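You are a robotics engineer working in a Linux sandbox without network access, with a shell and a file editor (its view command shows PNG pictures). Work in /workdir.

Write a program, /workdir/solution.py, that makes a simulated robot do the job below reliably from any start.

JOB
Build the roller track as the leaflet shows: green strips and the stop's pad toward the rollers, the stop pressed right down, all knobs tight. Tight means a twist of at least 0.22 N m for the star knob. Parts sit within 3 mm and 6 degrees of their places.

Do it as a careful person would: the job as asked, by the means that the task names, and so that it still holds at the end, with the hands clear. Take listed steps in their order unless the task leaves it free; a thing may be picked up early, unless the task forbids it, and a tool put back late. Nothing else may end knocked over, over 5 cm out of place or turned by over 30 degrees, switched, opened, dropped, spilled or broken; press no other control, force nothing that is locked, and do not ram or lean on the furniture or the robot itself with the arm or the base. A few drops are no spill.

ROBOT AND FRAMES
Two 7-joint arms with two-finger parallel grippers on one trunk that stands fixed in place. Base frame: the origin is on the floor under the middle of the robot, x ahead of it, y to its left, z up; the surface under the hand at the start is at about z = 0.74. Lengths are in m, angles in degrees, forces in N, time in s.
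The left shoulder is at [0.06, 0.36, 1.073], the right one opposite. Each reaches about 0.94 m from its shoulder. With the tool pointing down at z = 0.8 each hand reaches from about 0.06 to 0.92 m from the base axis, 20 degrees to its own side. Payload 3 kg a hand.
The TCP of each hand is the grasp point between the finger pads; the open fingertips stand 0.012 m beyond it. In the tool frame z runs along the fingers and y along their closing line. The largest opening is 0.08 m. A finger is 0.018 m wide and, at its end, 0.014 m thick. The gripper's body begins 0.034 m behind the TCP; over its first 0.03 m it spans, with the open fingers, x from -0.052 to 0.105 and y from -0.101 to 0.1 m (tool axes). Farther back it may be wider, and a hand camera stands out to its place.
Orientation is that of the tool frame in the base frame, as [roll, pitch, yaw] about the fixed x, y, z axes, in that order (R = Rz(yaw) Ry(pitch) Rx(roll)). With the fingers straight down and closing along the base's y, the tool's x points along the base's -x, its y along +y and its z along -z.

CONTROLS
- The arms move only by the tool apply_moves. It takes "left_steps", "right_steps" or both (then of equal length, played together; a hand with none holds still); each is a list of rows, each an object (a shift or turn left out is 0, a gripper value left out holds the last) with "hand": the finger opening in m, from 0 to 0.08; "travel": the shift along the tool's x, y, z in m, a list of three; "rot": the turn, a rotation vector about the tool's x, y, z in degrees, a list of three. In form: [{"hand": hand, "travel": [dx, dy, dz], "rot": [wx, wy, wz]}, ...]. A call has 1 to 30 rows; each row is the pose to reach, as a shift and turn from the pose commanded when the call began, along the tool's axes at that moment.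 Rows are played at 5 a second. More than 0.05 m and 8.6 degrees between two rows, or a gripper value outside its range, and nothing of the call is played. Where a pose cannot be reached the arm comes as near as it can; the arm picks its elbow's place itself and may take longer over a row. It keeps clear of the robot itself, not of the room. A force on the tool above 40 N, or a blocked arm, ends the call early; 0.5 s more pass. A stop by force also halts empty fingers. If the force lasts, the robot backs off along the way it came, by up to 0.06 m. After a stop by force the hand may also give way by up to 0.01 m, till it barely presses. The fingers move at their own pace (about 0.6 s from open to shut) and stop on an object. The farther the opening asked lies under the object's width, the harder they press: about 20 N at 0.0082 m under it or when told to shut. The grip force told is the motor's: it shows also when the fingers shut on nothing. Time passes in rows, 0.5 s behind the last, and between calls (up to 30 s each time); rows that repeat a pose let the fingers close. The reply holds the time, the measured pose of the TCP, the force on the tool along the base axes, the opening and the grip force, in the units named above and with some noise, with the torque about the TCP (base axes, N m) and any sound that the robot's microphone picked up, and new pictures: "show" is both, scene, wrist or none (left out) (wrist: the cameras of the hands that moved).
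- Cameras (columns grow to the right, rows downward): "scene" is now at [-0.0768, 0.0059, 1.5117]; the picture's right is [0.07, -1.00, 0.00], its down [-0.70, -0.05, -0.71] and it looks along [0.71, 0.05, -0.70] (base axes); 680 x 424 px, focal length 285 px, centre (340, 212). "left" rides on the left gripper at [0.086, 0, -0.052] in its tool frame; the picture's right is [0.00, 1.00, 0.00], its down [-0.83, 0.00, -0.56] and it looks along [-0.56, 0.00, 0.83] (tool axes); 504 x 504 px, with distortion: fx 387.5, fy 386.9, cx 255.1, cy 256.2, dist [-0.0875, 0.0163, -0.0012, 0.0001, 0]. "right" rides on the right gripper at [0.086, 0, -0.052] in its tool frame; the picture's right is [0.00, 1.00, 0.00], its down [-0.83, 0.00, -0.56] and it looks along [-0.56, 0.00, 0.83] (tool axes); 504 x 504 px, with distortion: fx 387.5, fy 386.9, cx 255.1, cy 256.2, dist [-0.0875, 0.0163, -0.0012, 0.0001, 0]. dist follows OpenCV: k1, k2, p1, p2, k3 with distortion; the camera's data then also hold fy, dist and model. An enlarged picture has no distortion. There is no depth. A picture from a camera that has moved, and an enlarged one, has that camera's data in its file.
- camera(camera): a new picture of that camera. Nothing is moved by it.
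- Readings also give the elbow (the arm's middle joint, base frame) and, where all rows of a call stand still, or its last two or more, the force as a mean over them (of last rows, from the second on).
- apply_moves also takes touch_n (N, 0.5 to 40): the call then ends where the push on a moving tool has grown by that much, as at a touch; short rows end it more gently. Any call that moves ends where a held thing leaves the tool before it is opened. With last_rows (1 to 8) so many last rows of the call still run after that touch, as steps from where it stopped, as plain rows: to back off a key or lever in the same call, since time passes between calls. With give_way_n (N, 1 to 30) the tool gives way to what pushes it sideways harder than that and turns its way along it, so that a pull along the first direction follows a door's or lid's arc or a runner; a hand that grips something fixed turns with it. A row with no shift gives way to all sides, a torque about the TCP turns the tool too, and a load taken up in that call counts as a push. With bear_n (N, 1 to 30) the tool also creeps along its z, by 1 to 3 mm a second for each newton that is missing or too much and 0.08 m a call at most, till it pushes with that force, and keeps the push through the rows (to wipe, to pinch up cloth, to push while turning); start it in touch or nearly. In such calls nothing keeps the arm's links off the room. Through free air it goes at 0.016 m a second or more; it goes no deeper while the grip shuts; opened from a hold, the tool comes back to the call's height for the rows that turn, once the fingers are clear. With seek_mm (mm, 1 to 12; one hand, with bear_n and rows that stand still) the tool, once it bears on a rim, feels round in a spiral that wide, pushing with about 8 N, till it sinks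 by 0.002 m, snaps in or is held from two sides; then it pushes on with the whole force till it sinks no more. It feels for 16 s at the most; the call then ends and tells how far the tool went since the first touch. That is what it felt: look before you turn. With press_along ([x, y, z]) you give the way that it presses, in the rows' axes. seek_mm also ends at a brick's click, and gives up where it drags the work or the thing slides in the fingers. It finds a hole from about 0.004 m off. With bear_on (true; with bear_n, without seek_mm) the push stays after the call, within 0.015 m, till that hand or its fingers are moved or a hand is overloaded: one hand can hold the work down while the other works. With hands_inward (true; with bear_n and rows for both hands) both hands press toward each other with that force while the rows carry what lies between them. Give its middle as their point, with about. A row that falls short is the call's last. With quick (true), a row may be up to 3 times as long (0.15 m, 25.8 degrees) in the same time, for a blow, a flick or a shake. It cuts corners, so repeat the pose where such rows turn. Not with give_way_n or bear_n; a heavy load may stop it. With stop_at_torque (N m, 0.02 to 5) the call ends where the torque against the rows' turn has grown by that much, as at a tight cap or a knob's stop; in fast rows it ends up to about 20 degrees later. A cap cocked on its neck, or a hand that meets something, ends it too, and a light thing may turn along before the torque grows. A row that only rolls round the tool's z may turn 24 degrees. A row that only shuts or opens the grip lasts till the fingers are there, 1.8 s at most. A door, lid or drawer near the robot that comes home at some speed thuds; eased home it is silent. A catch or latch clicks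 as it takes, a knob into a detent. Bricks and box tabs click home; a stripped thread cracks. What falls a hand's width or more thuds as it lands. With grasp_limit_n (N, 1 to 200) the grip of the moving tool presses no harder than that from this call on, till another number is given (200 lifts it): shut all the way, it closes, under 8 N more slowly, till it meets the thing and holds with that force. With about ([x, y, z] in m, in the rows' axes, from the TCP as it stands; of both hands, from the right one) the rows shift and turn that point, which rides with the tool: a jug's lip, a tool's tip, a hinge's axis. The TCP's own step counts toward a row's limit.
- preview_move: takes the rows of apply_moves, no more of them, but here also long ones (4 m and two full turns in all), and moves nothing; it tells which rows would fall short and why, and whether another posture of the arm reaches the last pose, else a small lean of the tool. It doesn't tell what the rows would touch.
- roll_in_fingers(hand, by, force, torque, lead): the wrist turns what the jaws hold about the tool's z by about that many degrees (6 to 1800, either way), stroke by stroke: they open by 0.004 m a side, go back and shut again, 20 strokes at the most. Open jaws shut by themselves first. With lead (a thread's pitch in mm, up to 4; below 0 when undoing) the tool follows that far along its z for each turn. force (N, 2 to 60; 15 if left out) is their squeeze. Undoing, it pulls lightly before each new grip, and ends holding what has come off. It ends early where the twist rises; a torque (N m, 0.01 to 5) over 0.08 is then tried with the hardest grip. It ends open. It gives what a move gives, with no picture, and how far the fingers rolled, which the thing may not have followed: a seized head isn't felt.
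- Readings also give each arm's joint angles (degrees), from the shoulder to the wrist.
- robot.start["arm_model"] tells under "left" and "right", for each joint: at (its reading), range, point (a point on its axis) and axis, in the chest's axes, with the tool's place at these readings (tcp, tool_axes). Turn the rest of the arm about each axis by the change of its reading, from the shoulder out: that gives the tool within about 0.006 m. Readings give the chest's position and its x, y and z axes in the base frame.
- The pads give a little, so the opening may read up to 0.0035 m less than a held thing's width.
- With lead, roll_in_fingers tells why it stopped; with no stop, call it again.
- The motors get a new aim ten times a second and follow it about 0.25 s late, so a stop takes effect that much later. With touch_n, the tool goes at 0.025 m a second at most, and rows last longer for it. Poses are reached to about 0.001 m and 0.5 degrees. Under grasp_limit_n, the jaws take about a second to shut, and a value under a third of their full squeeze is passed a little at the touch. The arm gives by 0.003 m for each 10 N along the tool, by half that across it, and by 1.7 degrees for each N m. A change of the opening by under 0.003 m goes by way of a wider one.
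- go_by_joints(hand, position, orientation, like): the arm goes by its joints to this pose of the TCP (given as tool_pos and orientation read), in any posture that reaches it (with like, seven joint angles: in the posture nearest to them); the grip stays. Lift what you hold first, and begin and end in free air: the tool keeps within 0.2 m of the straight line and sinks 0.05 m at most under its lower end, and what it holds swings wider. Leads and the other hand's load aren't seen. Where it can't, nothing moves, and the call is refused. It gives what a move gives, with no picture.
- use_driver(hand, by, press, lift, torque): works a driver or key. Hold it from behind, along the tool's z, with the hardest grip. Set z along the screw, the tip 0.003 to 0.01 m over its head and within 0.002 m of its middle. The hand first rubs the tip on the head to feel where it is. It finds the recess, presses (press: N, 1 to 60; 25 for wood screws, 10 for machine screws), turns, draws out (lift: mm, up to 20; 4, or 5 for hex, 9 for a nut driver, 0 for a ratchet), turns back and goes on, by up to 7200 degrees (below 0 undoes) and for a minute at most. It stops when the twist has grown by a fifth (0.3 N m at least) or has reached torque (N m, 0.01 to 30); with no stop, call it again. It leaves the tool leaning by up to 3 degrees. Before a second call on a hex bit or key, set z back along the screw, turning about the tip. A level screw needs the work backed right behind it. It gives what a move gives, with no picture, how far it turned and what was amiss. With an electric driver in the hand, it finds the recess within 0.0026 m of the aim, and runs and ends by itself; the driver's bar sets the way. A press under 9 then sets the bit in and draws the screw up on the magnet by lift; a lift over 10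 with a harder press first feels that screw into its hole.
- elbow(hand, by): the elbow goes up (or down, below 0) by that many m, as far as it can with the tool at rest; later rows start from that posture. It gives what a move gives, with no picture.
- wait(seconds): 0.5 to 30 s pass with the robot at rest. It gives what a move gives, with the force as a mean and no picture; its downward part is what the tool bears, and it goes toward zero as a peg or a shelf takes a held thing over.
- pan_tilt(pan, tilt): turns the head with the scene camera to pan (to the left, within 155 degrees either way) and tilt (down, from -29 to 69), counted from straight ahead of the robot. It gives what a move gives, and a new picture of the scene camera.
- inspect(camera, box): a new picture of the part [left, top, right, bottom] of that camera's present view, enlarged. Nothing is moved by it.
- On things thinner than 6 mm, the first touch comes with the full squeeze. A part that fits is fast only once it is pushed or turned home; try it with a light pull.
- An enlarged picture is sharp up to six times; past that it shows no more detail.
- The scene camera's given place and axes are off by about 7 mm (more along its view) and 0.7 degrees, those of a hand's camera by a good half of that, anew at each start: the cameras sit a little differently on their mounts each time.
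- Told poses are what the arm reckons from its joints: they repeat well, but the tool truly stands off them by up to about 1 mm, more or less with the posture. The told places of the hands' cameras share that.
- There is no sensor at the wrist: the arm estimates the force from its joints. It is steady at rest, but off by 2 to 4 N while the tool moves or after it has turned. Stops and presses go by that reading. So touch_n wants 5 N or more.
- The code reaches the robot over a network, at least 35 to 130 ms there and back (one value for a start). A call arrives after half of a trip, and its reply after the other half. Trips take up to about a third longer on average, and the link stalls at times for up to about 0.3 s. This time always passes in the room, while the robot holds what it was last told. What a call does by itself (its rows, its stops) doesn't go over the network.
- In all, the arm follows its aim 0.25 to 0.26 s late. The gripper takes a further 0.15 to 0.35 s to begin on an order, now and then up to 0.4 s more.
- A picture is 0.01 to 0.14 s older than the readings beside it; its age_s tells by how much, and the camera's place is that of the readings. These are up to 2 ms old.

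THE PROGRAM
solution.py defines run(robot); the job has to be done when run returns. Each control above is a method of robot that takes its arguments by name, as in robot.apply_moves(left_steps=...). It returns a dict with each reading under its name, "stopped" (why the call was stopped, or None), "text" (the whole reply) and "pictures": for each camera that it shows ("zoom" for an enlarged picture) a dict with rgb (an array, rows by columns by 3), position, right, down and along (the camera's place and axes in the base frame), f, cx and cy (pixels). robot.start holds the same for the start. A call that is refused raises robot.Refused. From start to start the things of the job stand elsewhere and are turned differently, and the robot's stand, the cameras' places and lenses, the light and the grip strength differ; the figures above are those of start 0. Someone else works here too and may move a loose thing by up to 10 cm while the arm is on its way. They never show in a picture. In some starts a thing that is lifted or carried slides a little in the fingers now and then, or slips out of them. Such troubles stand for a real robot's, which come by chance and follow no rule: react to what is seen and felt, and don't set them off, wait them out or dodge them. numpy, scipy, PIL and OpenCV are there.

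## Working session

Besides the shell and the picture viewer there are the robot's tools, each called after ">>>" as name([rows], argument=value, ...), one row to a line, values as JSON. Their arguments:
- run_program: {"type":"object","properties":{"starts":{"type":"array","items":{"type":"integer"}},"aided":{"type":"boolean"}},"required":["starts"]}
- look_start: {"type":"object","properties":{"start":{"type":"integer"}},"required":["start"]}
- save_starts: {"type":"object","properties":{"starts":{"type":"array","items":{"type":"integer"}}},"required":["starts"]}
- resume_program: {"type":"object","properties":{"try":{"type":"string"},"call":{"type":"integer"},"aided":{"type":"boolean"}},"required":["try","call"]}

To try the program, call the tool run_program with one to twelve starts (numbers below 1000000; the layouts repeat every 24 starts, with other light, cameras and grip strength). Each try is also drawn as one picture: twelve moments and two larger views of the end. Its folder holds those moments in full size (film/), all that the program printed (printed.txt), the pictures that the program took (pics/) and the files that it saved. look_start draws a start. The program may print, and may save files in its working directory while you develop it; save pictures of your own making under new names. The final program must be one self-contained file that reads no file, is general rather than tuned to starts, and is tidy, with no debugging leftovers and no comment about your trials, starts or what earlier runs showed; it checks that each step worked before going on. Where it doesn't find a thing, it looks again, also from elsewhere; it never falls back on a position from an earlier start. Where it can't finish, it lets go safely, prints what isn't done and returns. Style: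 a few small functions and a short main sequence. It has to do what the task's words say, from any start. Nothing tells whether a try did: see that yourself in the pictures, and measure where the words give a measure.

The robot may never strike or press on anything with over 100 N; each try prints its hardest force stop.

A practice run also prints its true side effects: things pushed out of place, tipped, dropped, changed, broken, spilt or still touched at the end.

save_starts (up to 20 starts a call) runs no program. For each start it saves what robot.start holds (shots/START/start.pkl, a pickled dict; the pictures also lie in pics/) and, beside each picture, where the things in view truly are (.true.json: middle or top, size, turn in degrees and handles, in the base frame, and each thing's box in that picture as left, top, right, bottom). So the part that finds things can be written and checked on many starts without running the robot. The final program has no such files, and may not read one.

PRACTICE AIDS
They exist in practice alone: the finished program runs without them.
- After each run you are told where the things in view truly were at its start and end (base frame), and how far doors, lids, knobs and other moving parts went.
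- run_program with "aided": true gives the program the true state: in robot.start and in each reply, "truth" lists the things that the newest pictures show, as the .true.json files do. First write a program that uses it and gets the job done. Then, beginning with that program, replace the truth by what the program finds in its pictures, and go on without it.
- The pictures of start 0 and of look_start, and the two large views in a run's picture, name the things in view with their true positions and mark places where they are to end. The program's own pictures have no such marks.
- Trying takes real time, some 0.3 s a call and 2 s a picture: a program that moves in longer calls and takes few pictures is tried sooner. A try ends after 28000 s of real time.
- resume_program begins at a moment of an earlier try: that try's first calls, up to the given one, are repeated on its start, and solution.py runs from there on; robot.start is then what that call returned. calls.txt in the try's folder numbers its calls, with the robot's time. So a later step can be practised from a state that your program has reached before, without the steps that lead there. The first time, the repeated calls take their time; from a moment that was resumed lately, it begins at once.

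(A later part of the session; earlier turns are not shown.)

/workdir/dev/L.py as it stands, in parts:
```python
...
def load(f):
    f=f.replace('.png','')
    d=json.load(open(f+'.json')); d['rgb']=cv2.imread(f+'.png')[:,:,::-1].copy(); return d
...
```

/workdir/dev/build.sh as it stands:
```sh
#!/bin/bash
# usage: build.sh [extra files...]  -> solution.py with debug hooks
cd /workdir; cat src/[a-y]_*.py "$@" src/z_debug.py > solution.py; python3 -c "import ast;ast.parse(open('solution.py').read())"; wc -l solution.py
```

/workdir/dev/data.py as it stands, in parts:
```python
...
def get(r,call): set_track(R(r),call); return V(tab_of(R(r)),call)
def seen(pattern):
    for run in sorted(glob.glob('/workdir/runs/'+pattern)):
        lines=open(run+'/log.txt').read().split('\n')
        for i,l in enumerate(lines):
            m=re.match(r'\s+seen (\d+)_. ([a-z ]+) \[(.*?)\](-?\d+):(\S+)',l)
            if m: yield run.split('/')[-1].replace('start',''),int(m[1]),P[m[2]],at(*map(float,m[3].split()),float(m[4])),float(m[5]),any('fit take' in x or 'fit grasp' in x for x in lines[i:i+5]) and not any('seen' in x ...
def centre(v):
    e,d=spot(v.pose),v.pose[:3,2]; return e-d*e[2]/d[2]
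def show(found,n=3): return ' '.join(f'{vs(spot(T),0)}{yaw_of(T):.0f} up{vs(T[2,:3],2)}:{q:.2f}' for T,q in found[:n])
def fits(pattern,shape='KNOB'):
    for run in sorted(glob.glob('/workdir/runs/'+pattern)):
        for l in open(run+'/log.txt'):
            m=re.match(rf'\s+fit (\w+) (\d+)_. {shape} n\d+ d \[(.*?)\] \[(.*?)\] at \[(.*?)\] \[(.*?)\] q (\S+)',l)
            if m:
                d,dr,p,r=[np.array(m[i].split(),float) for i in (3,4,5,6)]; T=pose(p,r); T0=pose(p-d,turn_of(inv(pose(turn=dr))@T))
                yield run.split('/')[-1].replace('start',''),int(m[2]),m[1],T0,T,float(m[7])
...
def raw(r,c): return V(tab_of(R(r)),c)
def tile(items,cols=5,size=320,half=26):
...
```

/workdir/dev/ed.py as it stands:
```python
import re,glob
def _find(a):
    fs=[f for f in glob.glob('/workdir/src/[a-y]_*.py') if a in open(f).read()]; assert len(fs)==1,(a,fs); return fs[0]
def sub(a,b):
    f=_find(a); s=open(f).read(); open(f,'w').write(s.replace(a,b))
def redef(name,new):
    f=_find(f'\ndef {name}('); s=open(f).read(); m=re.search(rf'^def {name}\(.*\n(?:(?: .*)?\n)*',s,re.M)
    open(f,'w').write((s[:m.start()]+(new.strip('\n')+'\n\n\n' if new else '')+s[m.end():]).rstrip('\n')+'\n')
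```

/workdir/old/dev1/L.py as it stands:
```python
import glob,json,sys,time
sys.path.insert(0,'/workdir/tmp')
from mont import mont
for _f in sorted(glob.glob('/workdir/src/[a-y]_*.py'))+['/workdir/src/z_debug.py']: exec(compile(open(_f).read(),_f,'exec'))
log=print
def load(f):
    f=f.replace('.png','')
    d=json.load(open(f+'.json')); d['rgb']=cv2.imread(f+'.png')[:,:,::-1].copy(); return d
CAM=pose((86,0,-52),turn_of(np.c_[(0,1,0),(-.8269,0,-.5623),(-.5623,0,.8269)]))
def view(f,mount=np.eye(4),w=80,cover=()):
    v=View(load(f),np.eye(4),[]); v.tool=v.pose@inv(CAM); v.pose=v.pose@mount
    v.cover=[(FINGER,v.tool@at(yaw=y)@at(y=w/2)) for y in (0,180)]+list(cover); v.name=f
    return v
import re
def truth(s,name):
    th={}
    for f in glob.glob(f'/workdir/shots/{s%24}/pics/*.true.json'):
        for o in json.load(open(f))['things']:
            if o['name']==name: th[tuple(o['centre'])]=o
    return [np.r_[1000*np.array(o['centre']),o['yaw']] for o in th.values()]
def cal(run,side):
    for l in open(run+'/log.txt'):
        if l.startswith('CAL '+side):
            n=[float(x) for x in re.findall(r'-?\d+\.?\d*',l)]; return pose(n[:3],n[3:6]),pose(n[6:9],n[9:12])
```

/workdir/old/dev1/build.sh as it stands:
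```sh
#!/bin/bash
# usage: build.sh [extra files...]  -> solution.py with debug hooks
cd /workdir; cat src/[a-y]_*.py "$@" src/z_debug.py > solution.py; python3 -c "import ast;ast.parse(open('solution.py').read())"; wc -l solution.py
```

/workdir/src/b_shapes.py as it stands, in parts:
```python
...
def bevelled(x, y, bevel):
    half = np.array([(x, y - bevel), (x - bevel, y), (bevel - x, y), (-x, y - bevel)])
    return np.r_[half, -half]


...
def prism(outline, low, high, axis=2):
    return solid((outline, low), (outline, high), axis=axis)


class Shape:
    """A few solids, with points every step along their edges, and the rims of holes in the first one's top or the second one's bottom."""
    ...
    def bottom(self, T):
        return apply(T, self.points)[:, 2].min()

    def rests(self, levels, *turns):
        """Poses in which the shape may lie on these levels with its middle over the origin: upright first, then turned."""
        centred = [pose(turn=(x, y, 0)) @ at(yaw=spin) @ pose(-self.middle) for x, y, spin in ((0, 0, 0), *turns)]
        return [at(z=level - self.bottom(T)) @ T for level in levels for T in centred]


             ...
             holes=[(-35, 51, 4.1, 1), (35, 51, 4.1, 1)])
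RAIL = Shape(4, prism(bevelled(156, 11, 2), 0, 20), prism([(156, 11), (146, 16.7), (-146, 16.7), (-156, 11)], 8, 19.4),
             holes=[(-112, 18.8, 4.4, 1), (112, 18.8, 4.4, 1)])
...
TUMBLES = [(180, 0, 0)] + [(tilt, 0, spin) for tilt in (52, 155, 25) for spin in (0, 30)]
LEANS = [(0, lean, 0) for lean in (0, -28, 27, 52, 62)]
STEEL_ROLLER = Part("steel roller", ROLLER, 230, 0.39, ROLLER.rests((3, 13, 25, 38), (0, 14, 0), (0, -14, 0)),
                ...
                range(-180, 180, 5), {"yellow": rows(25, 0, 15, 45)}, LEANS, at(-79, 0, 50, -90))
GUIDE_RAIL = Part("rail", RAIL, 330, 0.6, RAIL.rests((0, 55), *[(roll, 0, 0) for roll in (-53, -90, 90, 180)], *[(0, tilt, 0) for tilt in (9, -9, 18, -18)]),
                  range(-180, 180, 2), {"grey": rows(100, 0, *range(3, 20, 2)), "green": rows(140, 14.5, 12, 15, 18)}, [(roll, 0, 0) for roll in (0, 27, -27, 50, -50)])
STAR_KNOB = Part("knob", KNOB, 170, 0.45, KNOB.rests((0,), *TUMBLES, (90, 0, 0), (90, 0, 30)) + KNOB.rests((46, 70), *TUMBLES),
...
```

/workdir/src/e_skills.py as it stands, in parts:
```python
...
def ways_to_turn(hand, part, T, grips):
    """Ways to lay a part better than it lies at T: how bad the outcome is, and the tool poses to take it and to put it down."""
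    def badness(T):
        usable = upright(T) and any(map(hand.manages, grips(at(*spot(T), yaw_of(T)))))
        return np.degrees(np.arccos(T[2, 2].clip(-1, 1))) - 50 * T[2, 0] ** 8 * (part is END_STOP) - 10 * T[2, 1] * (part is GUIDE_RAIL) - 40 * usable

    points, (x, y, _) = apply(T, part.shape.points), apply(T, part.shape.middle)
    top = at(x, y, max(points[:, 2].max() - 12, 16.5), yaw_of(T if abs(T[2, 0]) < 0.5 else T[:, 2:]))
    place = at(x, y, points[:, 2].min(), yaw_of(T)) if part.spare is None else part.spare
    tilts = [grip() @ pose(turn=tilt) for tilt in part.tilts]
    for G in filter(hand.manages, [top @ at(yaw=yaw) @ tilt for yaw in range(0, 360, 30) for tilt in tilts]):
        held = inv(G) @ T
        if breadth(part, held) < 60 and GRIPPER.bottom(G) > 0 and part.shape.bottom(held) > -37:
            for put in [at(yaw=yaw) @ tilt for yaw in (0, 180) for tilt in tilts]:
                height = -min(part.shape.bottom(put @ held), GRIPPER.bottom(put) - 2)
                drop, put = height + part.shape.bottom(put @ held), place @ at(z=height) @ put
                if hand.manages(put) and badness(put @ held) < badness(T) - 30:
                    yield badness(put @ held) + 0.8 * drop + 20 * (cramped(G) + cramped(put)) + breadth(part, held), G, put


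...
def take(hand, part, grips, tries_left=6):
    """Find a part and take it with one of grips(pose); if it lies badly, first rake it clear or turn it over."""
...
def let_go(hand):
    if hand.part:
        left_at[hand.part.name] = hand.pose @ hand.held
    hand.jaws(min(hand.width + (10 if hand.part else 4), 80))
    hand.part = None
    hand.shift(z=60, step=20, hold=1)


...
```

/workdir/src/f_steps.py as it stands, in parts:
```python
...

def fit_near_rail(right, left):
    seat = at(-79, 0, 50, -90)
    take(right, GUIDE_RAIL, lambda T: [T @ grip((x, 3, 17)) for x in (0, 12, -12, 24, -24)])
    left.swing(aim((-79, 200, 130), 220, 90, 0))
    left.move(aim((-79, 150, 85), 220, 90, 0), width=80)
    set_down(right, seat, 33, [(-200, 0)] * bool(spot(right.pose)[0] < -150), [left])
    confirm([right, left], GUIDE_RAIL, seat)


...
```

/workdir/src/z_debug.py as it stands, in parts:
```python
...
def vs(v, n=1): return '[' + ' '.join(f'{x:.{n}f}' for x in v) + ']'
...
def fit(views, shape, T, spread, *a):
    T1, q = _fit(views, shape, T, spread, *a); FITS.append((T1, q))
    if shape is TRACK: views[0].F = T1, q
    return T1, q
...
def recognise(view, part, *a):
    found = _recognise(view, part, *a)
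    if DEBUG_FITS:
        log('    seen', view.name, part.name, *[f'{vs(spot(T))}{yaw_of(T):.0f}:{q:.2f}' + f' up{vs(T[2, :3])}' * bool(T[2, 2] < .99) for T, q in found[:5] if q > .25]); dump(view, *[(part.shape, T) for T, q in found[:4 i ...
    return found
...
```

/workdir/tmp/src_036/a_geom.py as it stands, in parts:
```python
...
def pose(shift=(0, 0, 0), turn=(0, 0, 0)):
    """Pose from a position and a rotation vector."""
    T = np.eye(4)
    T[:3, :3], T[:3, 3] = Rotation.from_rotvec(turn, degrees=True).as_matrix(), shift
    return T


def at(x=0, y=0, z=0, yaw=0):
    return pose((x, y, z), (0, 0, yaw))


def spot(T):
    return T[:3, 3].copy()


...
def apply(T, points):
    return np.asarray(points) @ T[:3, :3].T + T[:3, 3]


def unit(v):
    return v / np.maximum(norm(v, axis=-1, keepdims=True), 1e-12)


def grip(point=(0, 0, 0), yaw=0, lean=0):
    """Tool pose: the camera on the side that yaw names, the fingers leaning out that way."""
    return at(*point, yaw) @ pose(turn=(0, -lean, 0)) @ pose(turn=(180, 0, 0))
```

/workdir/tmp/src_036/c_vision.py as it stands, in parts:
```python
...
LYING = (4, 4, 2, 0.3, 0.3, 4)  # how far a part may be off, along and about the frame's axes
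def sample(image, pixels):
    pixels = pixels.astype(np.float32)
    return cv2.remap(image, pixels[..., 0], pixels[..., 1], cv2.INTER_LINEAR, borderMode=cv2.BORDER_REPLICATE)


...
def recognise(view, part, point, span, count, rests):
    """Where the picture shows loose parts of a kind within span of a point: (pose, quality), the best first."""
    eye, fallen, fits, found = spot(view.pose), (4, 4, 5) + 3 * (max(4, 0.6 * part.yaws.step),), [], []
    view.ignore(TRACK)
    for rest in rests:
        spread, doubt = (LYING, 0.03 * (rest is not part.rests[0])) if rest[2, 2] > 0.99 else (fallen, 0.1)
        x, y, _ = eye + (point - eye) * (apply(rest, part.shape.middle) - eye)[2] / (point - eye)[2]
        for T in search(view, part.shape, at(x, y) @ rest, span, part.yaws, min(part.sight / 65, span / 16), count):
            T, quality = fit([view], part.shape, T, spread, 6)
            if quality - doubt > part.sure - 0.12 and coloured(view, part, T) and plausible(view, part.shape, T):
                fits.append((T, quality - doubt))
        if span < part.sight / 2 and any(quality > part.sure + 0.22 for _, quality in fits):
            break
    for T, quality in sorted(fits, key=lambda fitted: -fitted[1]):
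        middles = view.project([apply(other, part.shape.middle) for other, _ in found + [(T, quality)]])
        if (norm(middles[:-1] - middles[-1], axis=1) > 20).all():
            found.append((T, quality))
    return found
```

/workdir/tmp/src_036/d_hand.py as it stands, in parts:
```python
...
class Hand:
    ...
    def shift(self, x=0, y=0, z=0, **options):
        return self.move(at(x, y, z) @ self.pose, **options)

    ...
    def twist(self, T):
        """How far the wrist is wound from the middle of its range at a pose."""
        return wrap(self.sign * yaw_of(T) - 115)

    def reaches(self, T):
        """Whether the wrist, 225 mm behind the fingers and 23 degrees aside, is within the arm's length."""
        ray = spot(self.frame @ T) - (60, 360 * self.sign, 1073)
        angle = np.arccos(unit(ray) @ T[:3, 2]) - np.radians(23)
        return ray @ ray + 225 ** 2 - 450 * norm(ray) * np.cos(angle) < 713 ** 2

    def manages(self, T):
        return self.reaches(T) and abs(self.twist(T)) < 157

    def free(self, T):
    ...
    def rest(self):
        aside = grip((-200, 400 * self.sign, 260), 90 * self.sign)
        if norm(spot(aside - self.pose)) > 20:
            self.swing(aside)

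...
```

```bash
cd /workdir && dev/lb 039_start102 204 300 | cut -c1-130 | head -90
```

```text
 #207 l 354.5 [-245.2 123.3 69.1] -126.7 0.1 F [-0.4 2.4 -2.5] w 3.8 0.2
 #208 l 355.9 [-245.4 123.6 128.5] -126.7 0.1 F [-2.7 3.2 -0.7] w 3.8 0
STEP 11 fit_far_rail left call 208 16:40:52
 #209 l 358.2 [-244.1 123.4 201.1] -126.6 0.3 F [-1.7 2.2 -0.6] w 80.1 0
 #210 l 362.8 [-200.1 399.5 260.3] 90 0.2 F [0.1 0.2 1.2] w 80.1 0
 #211 l 366.7 [-223.1 136.5 251.9] -179.9 25.5 F [-2.1 2.4 0.3] w 80.1 0.1
 seen 0212_l rail [-225.9 98.6 0]-133:0.84
 #213 l 374 [-209.4 91.9 107.7] -18.2 0.3 F [1.8 -0.3 2.8] w 80.1 0
 #214 l 375 [-209.5 92 107.6] -18 0.3 F [0 -0.4 2.7] w 80.1 0.1
 way up 0215_l up+1:0.78 up-1:1.00 FLIPPED
 #216 l 381.2 [-218.5 93.8 252.8] 150 25.4 F [-1 3.2 0.2] w 80.1 0
 seen 0217_l rail [-225.9 98.4 19.6]47:0.83 up[0 0.1 -1]
 #218 l 389.6 [-209.7 90.5 107] -18.4 0.2 F [1.2 -1.8 2.1] w 80.1 0.1
 way up 0219_l up-1:0.57 up+1:0.57 FLIPPED
 #220 l 393.5 [-223.7 96.3 61.4] 46.9 4.3 F [1.7 -1 1.9] w 44.1 0.1
 #221 l 395.9 [-223.1 96.2 17.2] 46.8 4.3 F [-1.2 -0.1 0.2] w 44.1 0
  grasp 0222_l RAIL n2 d [-0.1 0.1 0.4] [0 0 0.2] at [-225 97.4 0] [1.9 -5.1 -133] q 0.69
 #223 l 397.4 [-223 96.1 17.2] 46.8 4.2 F [-1.5 -1.1 0.3] w 27.3 40.8
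 #224 l 403.9 [-247.8 115.5 96.3] -137.2 0.8 F [-1.2 4.4 -4.9] w 27.3 41.1
 #225 l 408.2 [-45.3 59.5 116.4] -95.9 0.3 F [-2.7 3 -3.9] w 0 28 stopped in row 19 (left hand): the held thing left the tool; the
TROUBLE 225 stopped in row 19 (left hand): the held thing left the tool; the commanded pose is now the measured one
 #226 l 409.6 [-46 59.8 116.1] -95.9 0.3 F [-3.9 4.4 -5.1] w 3.8 0
 #227 l 411.1 [-46.3 59.6 175.5] -95.9 0.3 F [-4.6 5.7 -3.5] w 3.8 0
 #228 r 412.1 [-200.3 -400.4 260.1] -90 0.2 F [0.7 -1.7 -1.1] w 79.8 0
 #229 r 413.7 [-200.6 -400.3 320.4] -90 0.2 F [2 -0.6 -1.9] w 79.8 0.1
 #230 l 414.9 [-46.3 59.7 200.6] -95.8 0.3 F [-3.7 4.6 -2.7] w 80.1 0
 #231 l 420.2 [-199.8 399.2 260.3] 90 0.1 F [-0.2 -0.2 -1] w 80.1 0.2
 #232 r 421.2 [-199.8 -399.9 260.3] -90 0.2 F [-0.4 -1.4 1.4] w 79.8 0.2
 #233 l 425.2 [-137.7 76.1 252.2] -0.1 25.4 F [-1.1 0.4 -0.3] w 80.1 0.1
 seen 0234_l rail [-130.1 82.4 19.3]-97:0.84 up[0 0.1 -1]
 #235 l 433.4 [-148.6 84.6 107.2] 173.3 0.5 F [-1.6 3.2 -1.9] w 80.1 0.1
 way up 0236_l up-1:0.76 up+1:0.50 kept
 #237 l 439.8 [-221.7 82.9 236.4] -0.2 45.1 F [-0.1 -1.4 -1.8] w 80.1 0.1
 seen 0238_l rail [-130.5 82.1 0.1]83:0.83
 #239 l 446.5 [-147.9 83.8 107.4] 173 0.2 F [-1.8 2.7 -3] w 80.1 0.2
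 way up 0240_l up+1:0.69 up-1:0.98 FLIPPED
 #241 l 450 [-103.7 82.5 83.1] -180 23.8 F [-2.1 2.5 -2.8] w 0 30
 #242 l 453 [-103.6 82.4 22.3] -180 23.8 F [0.8 -0.9 0.9] w 0 29.9
 #243 l 455.6 [-162 82 20.2] -180 23.7 F [1.6 -0.3 4.7] w 0 30.9
 #244 l 456.5 [-162.1 82.7 79.1] -180 23.7 F [0.3 -0.2 2.4] w 0 30.7
 #245 l 459.9 [-158.2 79.1 253.8] 150.3 25.2 F [-1.2 -0.5 1.7] w 79.8 0
 seen 0246_l rail [-183.6 81.5 -0.3]88:0.92
 #247 l 463.2 [-201.8 81.7 107.1] 177.8 0.3 F [-0.2 1.2 1.2] w 79.8 0.1
 way up 0248_l up+1:0.68 up-1:0.99 FLIPPED
 #249 l 467.6 [-185.9 81.8 60.9] -92 0.1 F [-1.2 2.6 0.9] w 43.7 0.1
 #250 l 469.9 [-186.2 81.3 17.2] -92.1 0.1 F [-0.5 0.1 -0.5] w 43.7 0.1
  grasp 0251_l RAIL n2 d [0.3 0 -0.5] [0 0 -0.1] at [-183.4 81.5 19.2] [-124.8 129.6 -0.1] q 0.96
 #252 l 471.6 [-186.3 81.3 17.3] -92.1 0.1 F [-1.5 0.3 -0.1] w 27.3 40.6
 #253 l 478.3 [-187.3 81.4 77.2] 88 50.1 F [3.4 -5.2 -0.9] w 27.3 41.1
 #254 l 480.1 [-186.6 81.4 56.4] 87.9 50.1 F [0.3 2.1 -1.3] w 27.3 41.3
 #255 l 481.4 [-186.6 81.5 56.5] 87.9 50.1 F [-0.4 1.2 0.8] w 37.4 0
 #256 l 483 [-186.6 82.1 116.7] 87.9 50.1 F [-0.5 1.9 1] w 37.4 0.1
 #257 l 488.2 [-176.3 77.7 293.7] 150 25.4 F [-3.2 4.9 -0.8] w 79.8 0
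 seen 0258_l rail [-184.7 77.9 -0.5]-93:0.86
 #259 l 494.5 [-166.8 76.9 107.2] -2.3 0.3 F [0.1 0.4 1.9] w 79.8 0
 way up 0260_l up+1:0.75 up-1:0.99 FLIPPED
 #261 l 499.1 [-181.7 77.5 61.6] 87.4 0.1 F [-0.9 0.6 0.7] w 43.7 0
 #262 l 501.4 [-181.7 77.9 15.8] 87.4 0.1 F [-0.4 2 0.2] w 43.7 0.1
  grasp 0263_l RAIL n2 d [-0.7 0 0.2] [-0.1 0 0] at [-185.5 78 19.6] [129.9 124.4 0] q 0.83
 #264 l 502.9 [-181.8 77.9 15.9] 87.4 0.1 F [-0.8 1.4 -0.5] w 27.3 40.9
 #265 l 506.3 [-181.1 78.2 80.2] 87.5 49.6 F [2.2 0.1 -0.4] w 0 31.9 stopped in row 14 (left hand): the held thing left the tool; 
TROUBLE 265 stopped in row 14 (left hand): the held thing left the tool; the commanded pose is now the measured one
TROUBLE 265 the rail has slipped out
 #266 l 507.7 [-181.8 77.6 79.7] 87.5 49.5 F [1.8 0.4 -1.4] w 3.8 0.1
 #267 l 509.1 [-182 78 139.4] 87.5 49.5 F [2.3 -1.8 -1.1] w 3.8 0
 #268 r 510 [-200 -400.1 259.9] -90 0.2 F [-0.2 -1.3 -1.8] w 79.8 0.1
 #269 r 511.6 [-200.3 -400.1 320.3] -90 0.2 F [0.9 -2.2 -2] w 79.8 0.1
 #270 l 513.1 [-181.6 78 200] 87.5 49.5 F [-0.1 -1.6 -1.7] w 80.1 0.1
 #271 l 515.5 [-200.4 399.9 260.1] 89.9 0.2 F [0.9 1.7 -0.7] w 80.1 0.1
 #272 r 516.4 [-200 -400.8 259.3] -90 0.2 F [0.9 -1.3 -0.5] w 79.8 0
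 #273 l 522.9 [-183.2 82.9 253.8] -92.3 25.5 F [-1.9 4.3 -2.2] w 80.1 0.1
 seen 0274_l rail
 #275 l 536.1 [-181.2 87.2 332.2] 90.1 25.2 F [1.8 3 -1] w 80.1 0.1
 seen 0276_l rail [-243.3 -196.6 0.5]-89:0.83 [-150.2 71.7 10.8]92:0.60 up[0 1 0.1] [-239.2 -191.8 46.4]-87:0.54 up[0.3 -0.1 1]
 #277 l 569.1 [-138.8 70.3 256.2] 149.6 25.1 F [-0.5 4.3 -2.1] w 80.1 0
 seen 0278_l rail [-150.5 71.4 10.5]92:0.49 up[0 1 0]
 #279 l 582.4 [-247.2 -122.8 245.2] 102 25.4 F [-1.7 1.7 1.2] w 80.1 0 {'left hand out of reach, approached as far as the arm can'
TROUBLE 279 a pose is out of reach
 #280 l 583.3 [-246.8 -123.1 245.6] 102 25.4 F [-0.9 2.7 -1.7] w 80.1 0.1
 #281 l 585 [-247.6 -122.1 304.7] 101.9 25.3 F [1.7 2.6 0.9] w 80.1 0
 #282 r 586 [-200 -400.5 259.6] -90 0.2 F [-0.4 -1.4 -1] w 79.8 0
 #283 r 587.6 [-200.4 -400.7 320] -90 0.2 F [-0.1 -0.5 -1] w 79.8 0
 #284 l 591 [-200.1 399.8 260.5] 89.9 0.2 F [-1 0.6 0.9] w 80.1 0
 #285 r 592 [-199.9 -400.6 259.9] -90.1 0.2 F [-1.3 -0.6 0.7] w 79.8 0
 #286 l 594.5 [-90.6 350.4 332.3] 90.2 24.9 F [-0.9 1.6 -1] w 80.1 0.1
 seen 0287_l rail
 #288 l 598.9 [-169.4 264.3 331.6] 160.2 25 F [-0.9 4.1 -2.9] w 80.1 0.1
 seen 0289_l rail
 #290 l 605.5 [6.6 3.4 330.9] 10.2 24.8 F [0.3 0.9 0.1] w 80.1 0
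 seen 0291_l rail [-244.1 -198.7 -0.1]-89:0.60 [-151.5 72 10.3]92:0.52 up[0 1 0]
```

```bash
cd /workdir/dev && export OMP_NUM_THREADS=1 && cat > t51.py <<'E'
from data import *
items=[]
for r,c in [('039_102',276),('039_102',278),('039_102',291)]:
    v=raw(r,c)
    for yaw in 92,-88:
        T=at(-141,72,0,yaw)@RAIL.rests((0,),(90,0,0))[1]
        a,q=fit([v],RAIL,T,LYING); items.append((v,RAIL,a,f'{c} yaw{yaw} {q:.2f} eye{vs(spot(inv(T)@v.pose),0)} z{spot(a)[2]:.1f}'))
tile(items[::2]+items[1::2],3,400,60)
E
python3 t51.py
```

```text
(no output)
```

View /workdir/tmp/m.jpg

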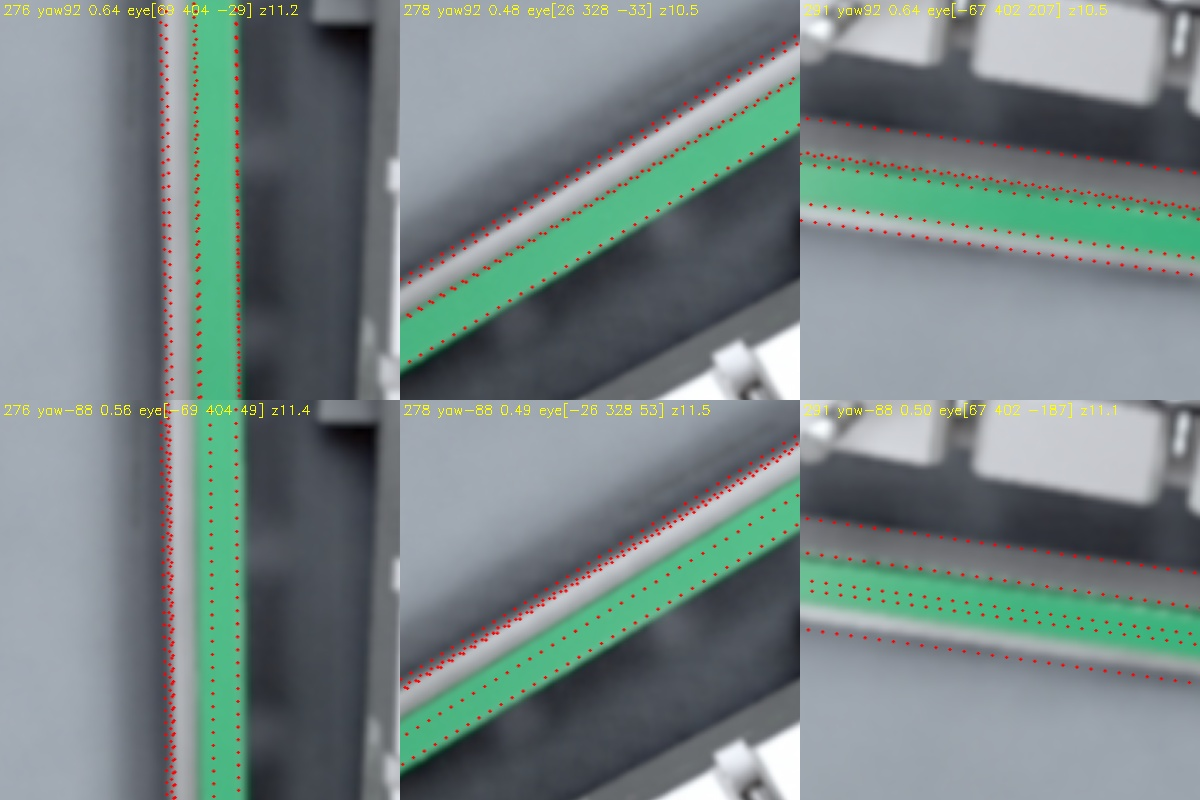

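```bash
cd /workdir/dev && export OMP_NUM_THREADS=1 && python3 - <<'E'
from ed import *
sub('''        spread, doubt = (LYING, 0.03 * (rest is not part.rests[0])) if rest[2, 2] > 0.99 else (fallen, 0.1)
''','''        spread = LYING if abs(rest[2, 2]) > 0.99 else fallen
        doubt = 0.03 * (rest is not part.rests[0]) if rest[2, 2] > 0.99 else 0.1
''')
sub('''    tilts = [grip() @ pose(turn=tilt) for tilt in part.tilts]
''','''    tilts = [pose(turn=(roll, 0, 0)) @ grip(lean=lean) for roll, lean in part.tilts]
''')
sub('''LEANS = [(0, lean, 0) for lean in (0, -28, 27, 52, 62)]''','''LEANS = [(0, lean) for lean in (0, -28, 27, 52, 62)]
ROLLS = [(roll, lean) for roll in (0, 56, -56) for lean in (0, 20)]''')
sub('''[(roll, 0, 0) for roll in (0, 27, -27, 50, -50)])''','''ROLLS, at(-36, 0, 55, 90))''')
sub('''GRIPPER.bottom(put) - 2)''','''GRIPPER.bottom(put) + spot(place)[2] - 2)''')
sub('''    hand.shift(z=60, step=20, hold=1)
''','''    closing = hand.pose[:3, 1]
    hand.shift(*60 * unit((0, 0, 1) - closing[2] * closing), step=20, hold=1)
''')
sub('''        return self.reaches(T) and abs(self.twist(T)) < 157
''','''        return self.reaches(T) and abs(self.twist(T)) < 157 and self.sign * apply(T, (0, 0, -200))[1] > -150
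''')
E
./build.sh; cat > t52.py <<'E'
from data import *
import time
p=GUIDE_RAIL._replace(sure=0.4)
for r,c,span in eval(sys.argv[1]):
    v=get(r,c); t=time.time(); f=recognise(v,p,centre(v),span,12 if span>50 else 4,p.rests); print(r,c,f'{time.time()-t:.0f}s',show(f,4),flush=True)
E
(python3 t52.py "[('036_102',c,290) for c in (755,759,764,766)]+[('036_102',761,40),('036_102',544,40)]" > ../tmp/o1 2>&1 &) ; python3 t52.py "[('039_102',c,290) for c in (276,291)]+[('039_102',c,40) for c in (274,278,217,234,238,246)]"; sleep 45; cat ../tmp/o1
```

```text
1127 solution.py
039_102 276 57s [-240 -197 25]-88 up[0.15 -0.02 0.99]:0.74 [-150 72 11]92 up[0.00 1.00 0.08]:0.60 [-242 -171 23]-91 up[-0.17 -0.07 0.98]:0.54
039_102 291 85s [-244 -199 0]-89 up[-0.00 -0.00 1.00]:0.60 [-152 72 10]92 up[0.00 1.00 0.00]:0.54
039_102 274 12s [-153 73 10]94 up[-0.02 1.00 0.06]:0.33
039_102 278 11s [-150 74 17]92 up[0.03 0.99 0.10]:0.41
039_102 217 1s [-226 98 -0]-133 up[0.00 0.00 1.00]:0.73
039_102 234 1s [-131 82 -0]83 up[-0.00 0.00 1.00]:0.79
039_102 238 1s [-131 82 0]83 up[-0.00 0.00 1.00]:0.83
039_102 246 1s [-184 81 -0]88 up[0.00 -0.00 1.00]:0.92
036_102 755 95s 
036_102 759 53s 
036_102 764 57s 
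```

```bash
cd /workdir/dev && cat ../tmp/o1 && export OMP_NUM_THREADS=1 && cat > t51.py <<'E'
from data import *
items=[]
class End:
    pass
for r,c in [('039_102',274),('039_102',278)]:
    v=raw(r,c)
    T=at(-141,72,0,92)@RAIL.rests((0,),(90,0,0))[1]
    a,q=fit([v],RAIL,T,LYING)
    for x in -150,0,150:
        sh=copy.copy(RAIL); sh.middle=np.array([x,3,10.]); items.append((v,sh,a,f'{c} {q:.2f} eye{vs(spot(inv(T)@v.pose),0)} {vs(spot(a))}'))
tile(items,3,400,25)
E
python3 t51.py
```

```text
036_102 755 95s 
036_102 759 53s 
036_102 764 57s 
036_102 766 33s [-291 -556 10]90 up[0.01 -0.87 0.50]:0.40
036_102 761 9s 
036_102 544 10s [-158 -363 8]-106 up[0.02 -0.85 0.53]:0.31
```

View /workdir/tmp/m.jpg

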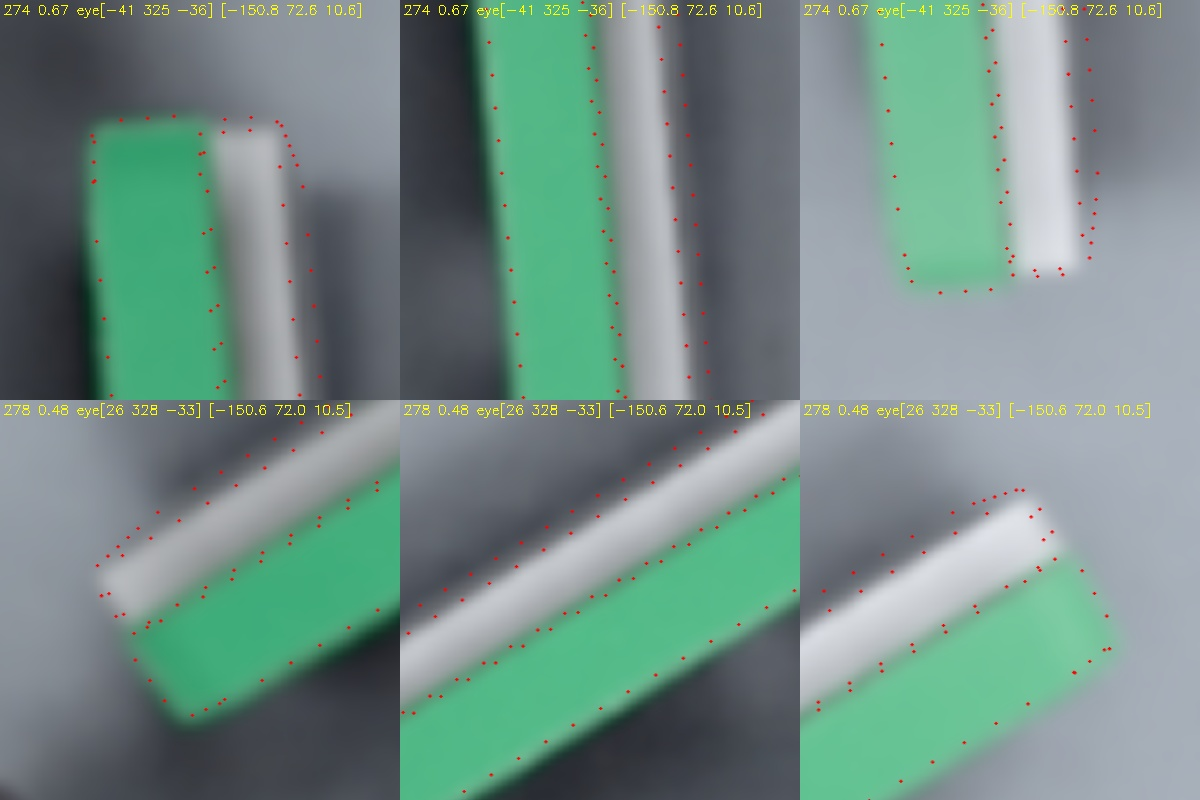

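```bash
cd /workdir/dev && export OMP_NUM_THREADS=1 && cat > t53.py <<'E'
from data import *
import random
side=[(raw('039_102',c),at(-141,72,0,92)@RAIL.rests((0,),(90,0,0))[1],LYING) for c in (274,276,278,291,293)]
flip=[(raw('038_102',c),at(-226.6,97.5,0,-133)@pose((0,0,20),(0,180,0)),LYING) for c in (211,213,215,229,231)]
S=[x for x in seen('036*') if x[2] is GUIDE_RAIL and x[4]>.6 and not (x[0]=='036_102' and 204<x[1]<250)]; random.seed(1)
up=[(raw(r,c),T,LYING) for r,c,p,T,q,n in random.sample(S,16)]
F=[x for x in fits('036*','RAIL') if x[5]>.4 and x[0]!='036_102']
held=[(raw(r,c),T,(2,2,2,1,1,1)) for r,c,k,T0,T,q in random.sample(F,16)]
for z0,z1,y1 in (8,19.4,16.7),(8,19.9,16.7),(7.5,19.9,16.7),(7.5,19.5,17),(7,19.9,17),(8,19.9,17):
    sh=Shape(4, prism(bevelled(156, 11, 2), 0, 20), prism([(156, 11), (146, y1), (-146, y1), (-156, 11)], z0, z1),holes=[(-112, 18.8, 4.4, 1), (112, 18.8, 4.4, 1)])
    r=[[fit([v],sh,T,s,5)[1] for v,T,s in g] for g in (side,flip,up,held)]
    print(z0,z1,y1,vs(r[0],2),*[f'{np.mean(x):.3f}' for x in r],flush=True)
E
timeout 500 python3 t53.py
```

```text
8 19.4 16.7 [0.68 0.63 0.49 0.58 0.50] 0.574 0.957 0.921 0.819
8 19.9 16.7 [0.77 0.73 0.60 0.62 0.59] 0.661 0.949 0.902 0.789
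7.5 19.9 16.7 [0.84 0.76 0.75 0.64 0.73] 0.742 0.947 0.902 0.790
7.5 19.5 17 [0.79 0.72 0.65 0.63 0.65] 0.689 0.941 0.911 0.700
7 19.9 17 [0.80 0.79 0.75 0.64 0.75] 0.747 0.820 0.884 0.665
8 19.9 17 [0.77 0.73 0.60 0.60 0.59] 0.658 0.930 0.890 0.662
```

```bash
cd /workdir/dev && export OMP_NUM_THREADS=1 && sed -i 's/^for z0,z1,y1 in .*:$/for z0,z1,y1 in (7.5,19.6,16.7),(7.5,19.6,16.5),(7.5,19.8,16.5),(7.3,19.6,16.5),(7.5,19.6,16.3),(7.5,19.75,16.6):/' t53.py && timeout 500 python3 t53.py
```

```text
7.5 19.6 16.7 [0.81 0.73 0.68 0.64 0.67] 0.708 0.955 0.917 0.789
7.5 19.6 16.5 [0.80 0.72 0.67 0.66 0.65] 0.702 0.957 0.916 0.836
7.5 19.8 16.5 [0.81 0.75 0.75 0.64 0.73] 0.736 0.956 0.915 0.827
7.3 19.6 16.5 [0.83 0.76 0.74 0.66 0.71] 0.740 0.953 0.921 0.835
7.5 19.6 16.3 [0.77 0.72 0.67 0.64 0.66] 0.695 0.954 0.924 0.831
7.5 19.75 16.6 [0.82 0.75 0.74 0.66 0.72] 0.738 0.951 0.915 0.810
```

```bash
cd /workdir/dev && export OMP_NUM_THREADS=1 && python3 - <<'E'
from ed import *
sub('''prism([(156, 11), (146, 16.7), (-146, 16.7), (-156, 11)], 8, 19.4)''','''prism([(156, 11), (146, 16.5), (-146, 16.5), (-156, 11)], 7.3, 19.6)''')
sub('''spread = LYING if abs(rest[2, 2]) > 0.99 else fallen''','''spread = LYING if abs(rest[2, :3]).max() > 0.99 else fallen''')
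sub('''RAIL, 330, 0.6,''','''RAIL, 330, 0.55,''')
sub('''def fit_near_rail(right, left):
    seat = at(-79, 0, 50, -90)
    take(right, GUIDE_RAIL, lambda T: [T @ grip((x, 3, 17)) for x in (0, 12, -12, 24, -24)])
''','''def fit_near_rail(right, left):
    seat = at(-79, 0, 50, -90)
    take(right, GUIDE_RAIL, lambda T: [T @ grip((x, 3, 17)) for x in (0, 12, -12, 24, -24)])
''')
E
./build.sh; grep -HE "seen [0-9]+_. rail \[[^]]*\]-?[0-9]+:[0-9.]+ up" ../runs/*/log.txt | cut -c9-130 | head -20; sed -n 55,90p mock.py
```

```text
1127 solution.py
027_start55/log.txt:    seen 0196_l rail [-228.6 228.3 8.9]-104:0.83 up[-0.0 -0.8 0.6]
027_start55/log.txt:    seen 0198_l rail [-228.6 227.7 8.7]-104:0.85 up[-0.0 -0.8 0.6]
028_start55/log.txt:    seen 0297_r rail [-239.3 -328.3 12.6]-17:0.80 up[-0.0 -1.0 0.0]
028_start55/log.txt:    seen 0299_r rail [-240.2 -328.2 12.0]-18:0.69 up[0.0 -1.0 -0.0]
028_start55/log.txt:    seen 0313_r rail [-235.9 -321.6 12.4]-17:0.65 up[-0.0 -1.0 -0.0]
028_start55/log.txt:    seen 0315_r rail [-236.8 -321.3 12.1]-17:0.72 up[0.0 -1.0 -0.0]
028_start55/log.txt:    seen 0329_r rail [-233.5 -314.3 12.1]-16:0.68 up[0.0 -1.0 -0.0]
028_start55/log.txt:    seen 0331_r rail [-233.0 -314.6 12.5]-16:0.72 up[-0.0 -1.0 -0.0]
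028_start55/log.txt:    seen 0341_r rail [-229.3 -306.7 12.4]-15:0.72 up[-0.0 -1.0 -0.0]
028_start55/log.txt:    seen 0351_r rail [-227.0 -300.7 12.4]-15:0.72 up[-0.0 -1.0 -0.0]
028_start55/log.txt:    seen 0363_r rail [-226.8 -293.3 12.6]-15:0.71 up[0.0 -1.0 -0.0]
028_start55/log.txt:    seen 0365_r rail [-226.4 -293.4 12.2]-15:0.70 up[0.0 -1.0 -0.0]
028_start55/log.txt:    seen 0386_r rail [-223.9 -286.8 12.1]-13:0.68 up[0.0 -1.0 -0.0]
028_start55/log.txt:    seen 0388_r rail [-224.0 -287.2 11.9]-13:0.67 up[-0.0 -1.0 -0.0]
028_start55/log.txt:    seen 0400_r rail [-222.4 -280.1 13.4]-13:0.73 up[0.0 -1.0 -0.0]
028_start55/log.txt:    seen 0402_r rail [-221.9 -280.1 12.3]-13:0.65 up[0.0 -1.0 -0.0]
028_start55/log.txt:    seen 0416_r rail [-218.2 -273.5 12.8]-12:0.71 up[-0.0 -1.0 -0.0]
028_start55/log.txt:    seen 0418_r rail [-218.6 -273.8 12.4]-12:0.76 up[0.0 -1.0 -0.0]
028_start55/log.txt:    seen 0430_r rail [-217.6 -266.8 13.4]-12:0.68 up[0.0 -1.0 -0.0]
028_start55/log.txt:    seen 0434_r rail [-216.8 -266.7 12.6]-12:0.70 up[-0.0 -1.0 -0.0]
            p[1]=min((at(*m[:2],50*(off_frame(m)<0),y)@r for y in range(360)),key=lambda N:norm(turn_of(N@inv(T))))
            print('   let go',[f'{vs(spot(inv(F0)@G),0)} roll {np.degrees(np.arcsin(G[2,1])):.0f} yaw {yaw_of(G):.0f} lean {lean_of(G):.0f}' for G in s.T.values() if G[2,3]<900],'up',vs(T[2,:3],2),f'bottom {p[0].shape.bottom(T):.0f}','->',vs(p[1][2,:3],2))
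        else: p[1]=at(z=1.5*(s.step.split()[1] not in('tighten_knob',)))@T
class FakeView:
    def __init__(s,h): s.pose=h.pose@CAM; s.cover=[]
    def sees(s,P):
        c=apply(inv(s.pose),P); return (abs(c[:,:2]/c[:,2:])<0.62).all(1).mean()>0.7
Hand.look=lambda h: FakeView(h)
def find_frame(h): h.pose=inv(F0)@h.frame@h.pose; h.frame=F0
def recognise(view,part,point,span,count,rests):
    out=[(T,.8) for p,T in sorted(R.parts,key=lambda p:norm(spot(p[1])-point)) if p.name==part.name and abs(apply(T,p.shape.middle)-point)[:2].max()<span+4 and view.sees(apply(T,p.shape.points)) and TRACK.depth(apply(T,[p.shape.middle]))[0]<1 and (len(rests)>1 or T[2,2]>.99)]
    return [(turned(T,wrap(yaw_of(T),180)-yaw_of(T)) if part.shape is ROLLER else T,q) for T,q in out]
def refit(views,part,T,spread,**k):
    p=min((p for p in R.parts if p[0].name==part.name),key=lambda p:norm(spot(p[1]-T)))
    name=R.step.split()[1]
    if name=='press_stop' or name=='fit_far_rail' and len(views)>1: p[1]=T
    if name=='tighten_knob': p[1]=at(*spot(T)[:2],70)
    return pose(spot(p[1]),turn_of(T)) if part.shape is ROLLER else p[1]
def attempt(hands,step,*a):
    H.update({h.side:h for h in hands}); R.n=getattr(R,'n',-1)+1; R.step=f'{R.n} {step.__name__}'
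    if HOOK: HOOK[0](R)
    return L._attempt(hands,step,*a)
H={}; HOOK=[]; _lower=lower; L.lower=lambda h,d,*a,**k: d if d<-10 else _lower(h,d,*a,**k)
L.find_frame,L.recognise,L.refit,L.attempt=find_frame,recognise,refit,attempt; L.fit=lambda *a:(at(),0)
def dry(n):
    global R
    R=Robot(n); built.clear(); TRACK.__dict__.update(copy.deepcopy(FR.__dict__)); left_at.clear(); barred.clear(); said=[]; L.print=lambda *a:said.append(' '.join(a)); L._run(R)
    print(n,R.calls,R.rows,said if len(said)>1 else '',*[f'\n    {a}: {b} {c}' for (a,b),c in R.notes.items()])
if __name__=='__main__':
    for n in map(int,sys.argv[1:]): dry(n)
```

```bash
cd /workdir && grep -E "#(221|225) " runs/036_start102/log.txt | sed -E 's/F \[.*w /w /'; grep -E "#(214|253) " runs/039_start102/log.txt | sed -E 's/F \[.*w /w /'; python3 -c "
import pickle,glob
s=pickle.load(open(sorted(glob.glob('shots/*/start.pkl'))[0],'rb')); m=s['arm_model']['left']
print([j['range'] for j in (m['joints'] if 'joints' in m else m)] )"; head -3 runs/028_start55/log.txt | cut -c1-100; grep -E "STEP|TROUBLE" runs/028_start55/log.txt | head -5 | cut -c1-100; sed -n '280,288p' runs/028_start55/calls.txt; grep -E "#28[4-7] " runs/028_start55/log.txt | cut -c1-60
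```

```text
  #221 l 396.5 [-30.6 54.4 101.9] yaw -96.1 lean 0.4 w 27.3 41.2 q [36 69 -32 48 32 70 96]  
  #225 l 400.4 [-29.4 54.9 72.6] yaw -96.2 lean 0.5 w 27.3 41.3 q [36 72 -31 46 31 68 96]  
  #214 l 375.0 [-209.5 92.0 107.6] yaw -18.0 lean 0.3 w 80.1 0.1 q [13 30 12 113 -9 38 -167]  
  #253 l 478.3 [-187.3 81.4 77.2] yaw 88.0 lean 50.1 w 27.3 41.1 q [83 69 -65 124 -31 -31 4]  
  #1 l 504.9 [-51.1 199.9 215.4] yaw 90.1 lean 0.2 F [-0.3 -0.2 -0.7] M [-0.08 0.03 -0.14] w 79.7 0.
  #2 r 506.0 [-48.3 9.6 119.5] yaw -90.0 lean 0.2 F [1.9 -0.4 -2.3] M [-0.02 0.00 -0.07] w 27.4 32.5
  #271 r 510.5 [-234.9 -354.4 40.3] yaw -0.2 lean 0.2 F [4.7 0.9 -4.3] M [-0.19 0.17 -0.20] w 27.4 3
STEP 12 fit_near_rail right call 274 08:28:04
TROUBLE 286 stopped in row 11 (right hand): the held thing left the tool; the commanded pose is now 
TROUBLE 373 the rail stays lying badly
280 530.1 s apply_moves
281 532.4 s apply_moves
282 532.5 s camera
283 533.9 s apply_moves
284 536.2 s go_by_joints
285 537.3 s apply_moves
286 539.9 s apply_moves
287 540.9 s apply_moves
288 542.2 s apply_moves
  #284 l 536.2 [-78.8 237.8 260.8] yaw 90.1 lean 0.2 F [0.1 
  #285 l 537.3 [-79.2 186.5 215.7] yaw 90.0 lean 0.3 F [-1.6
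  #286 r 539.9 [-218.8 -189.9 89.7] yaw -41.1 lean 0.5 F [-1
  #287 l 540.9 [-79.1 186.9 215.6] yaw 90.0 lean 0.3 F [-1.1Traceback (most recent call last):
  File "<string>", line 4, in <module>
    print([j['range'] for j in (m['joints'] if 'joints' in m else m)] )
           ~^^^^^^^^^
TypeError: string indices must be integers, not 'str'
```

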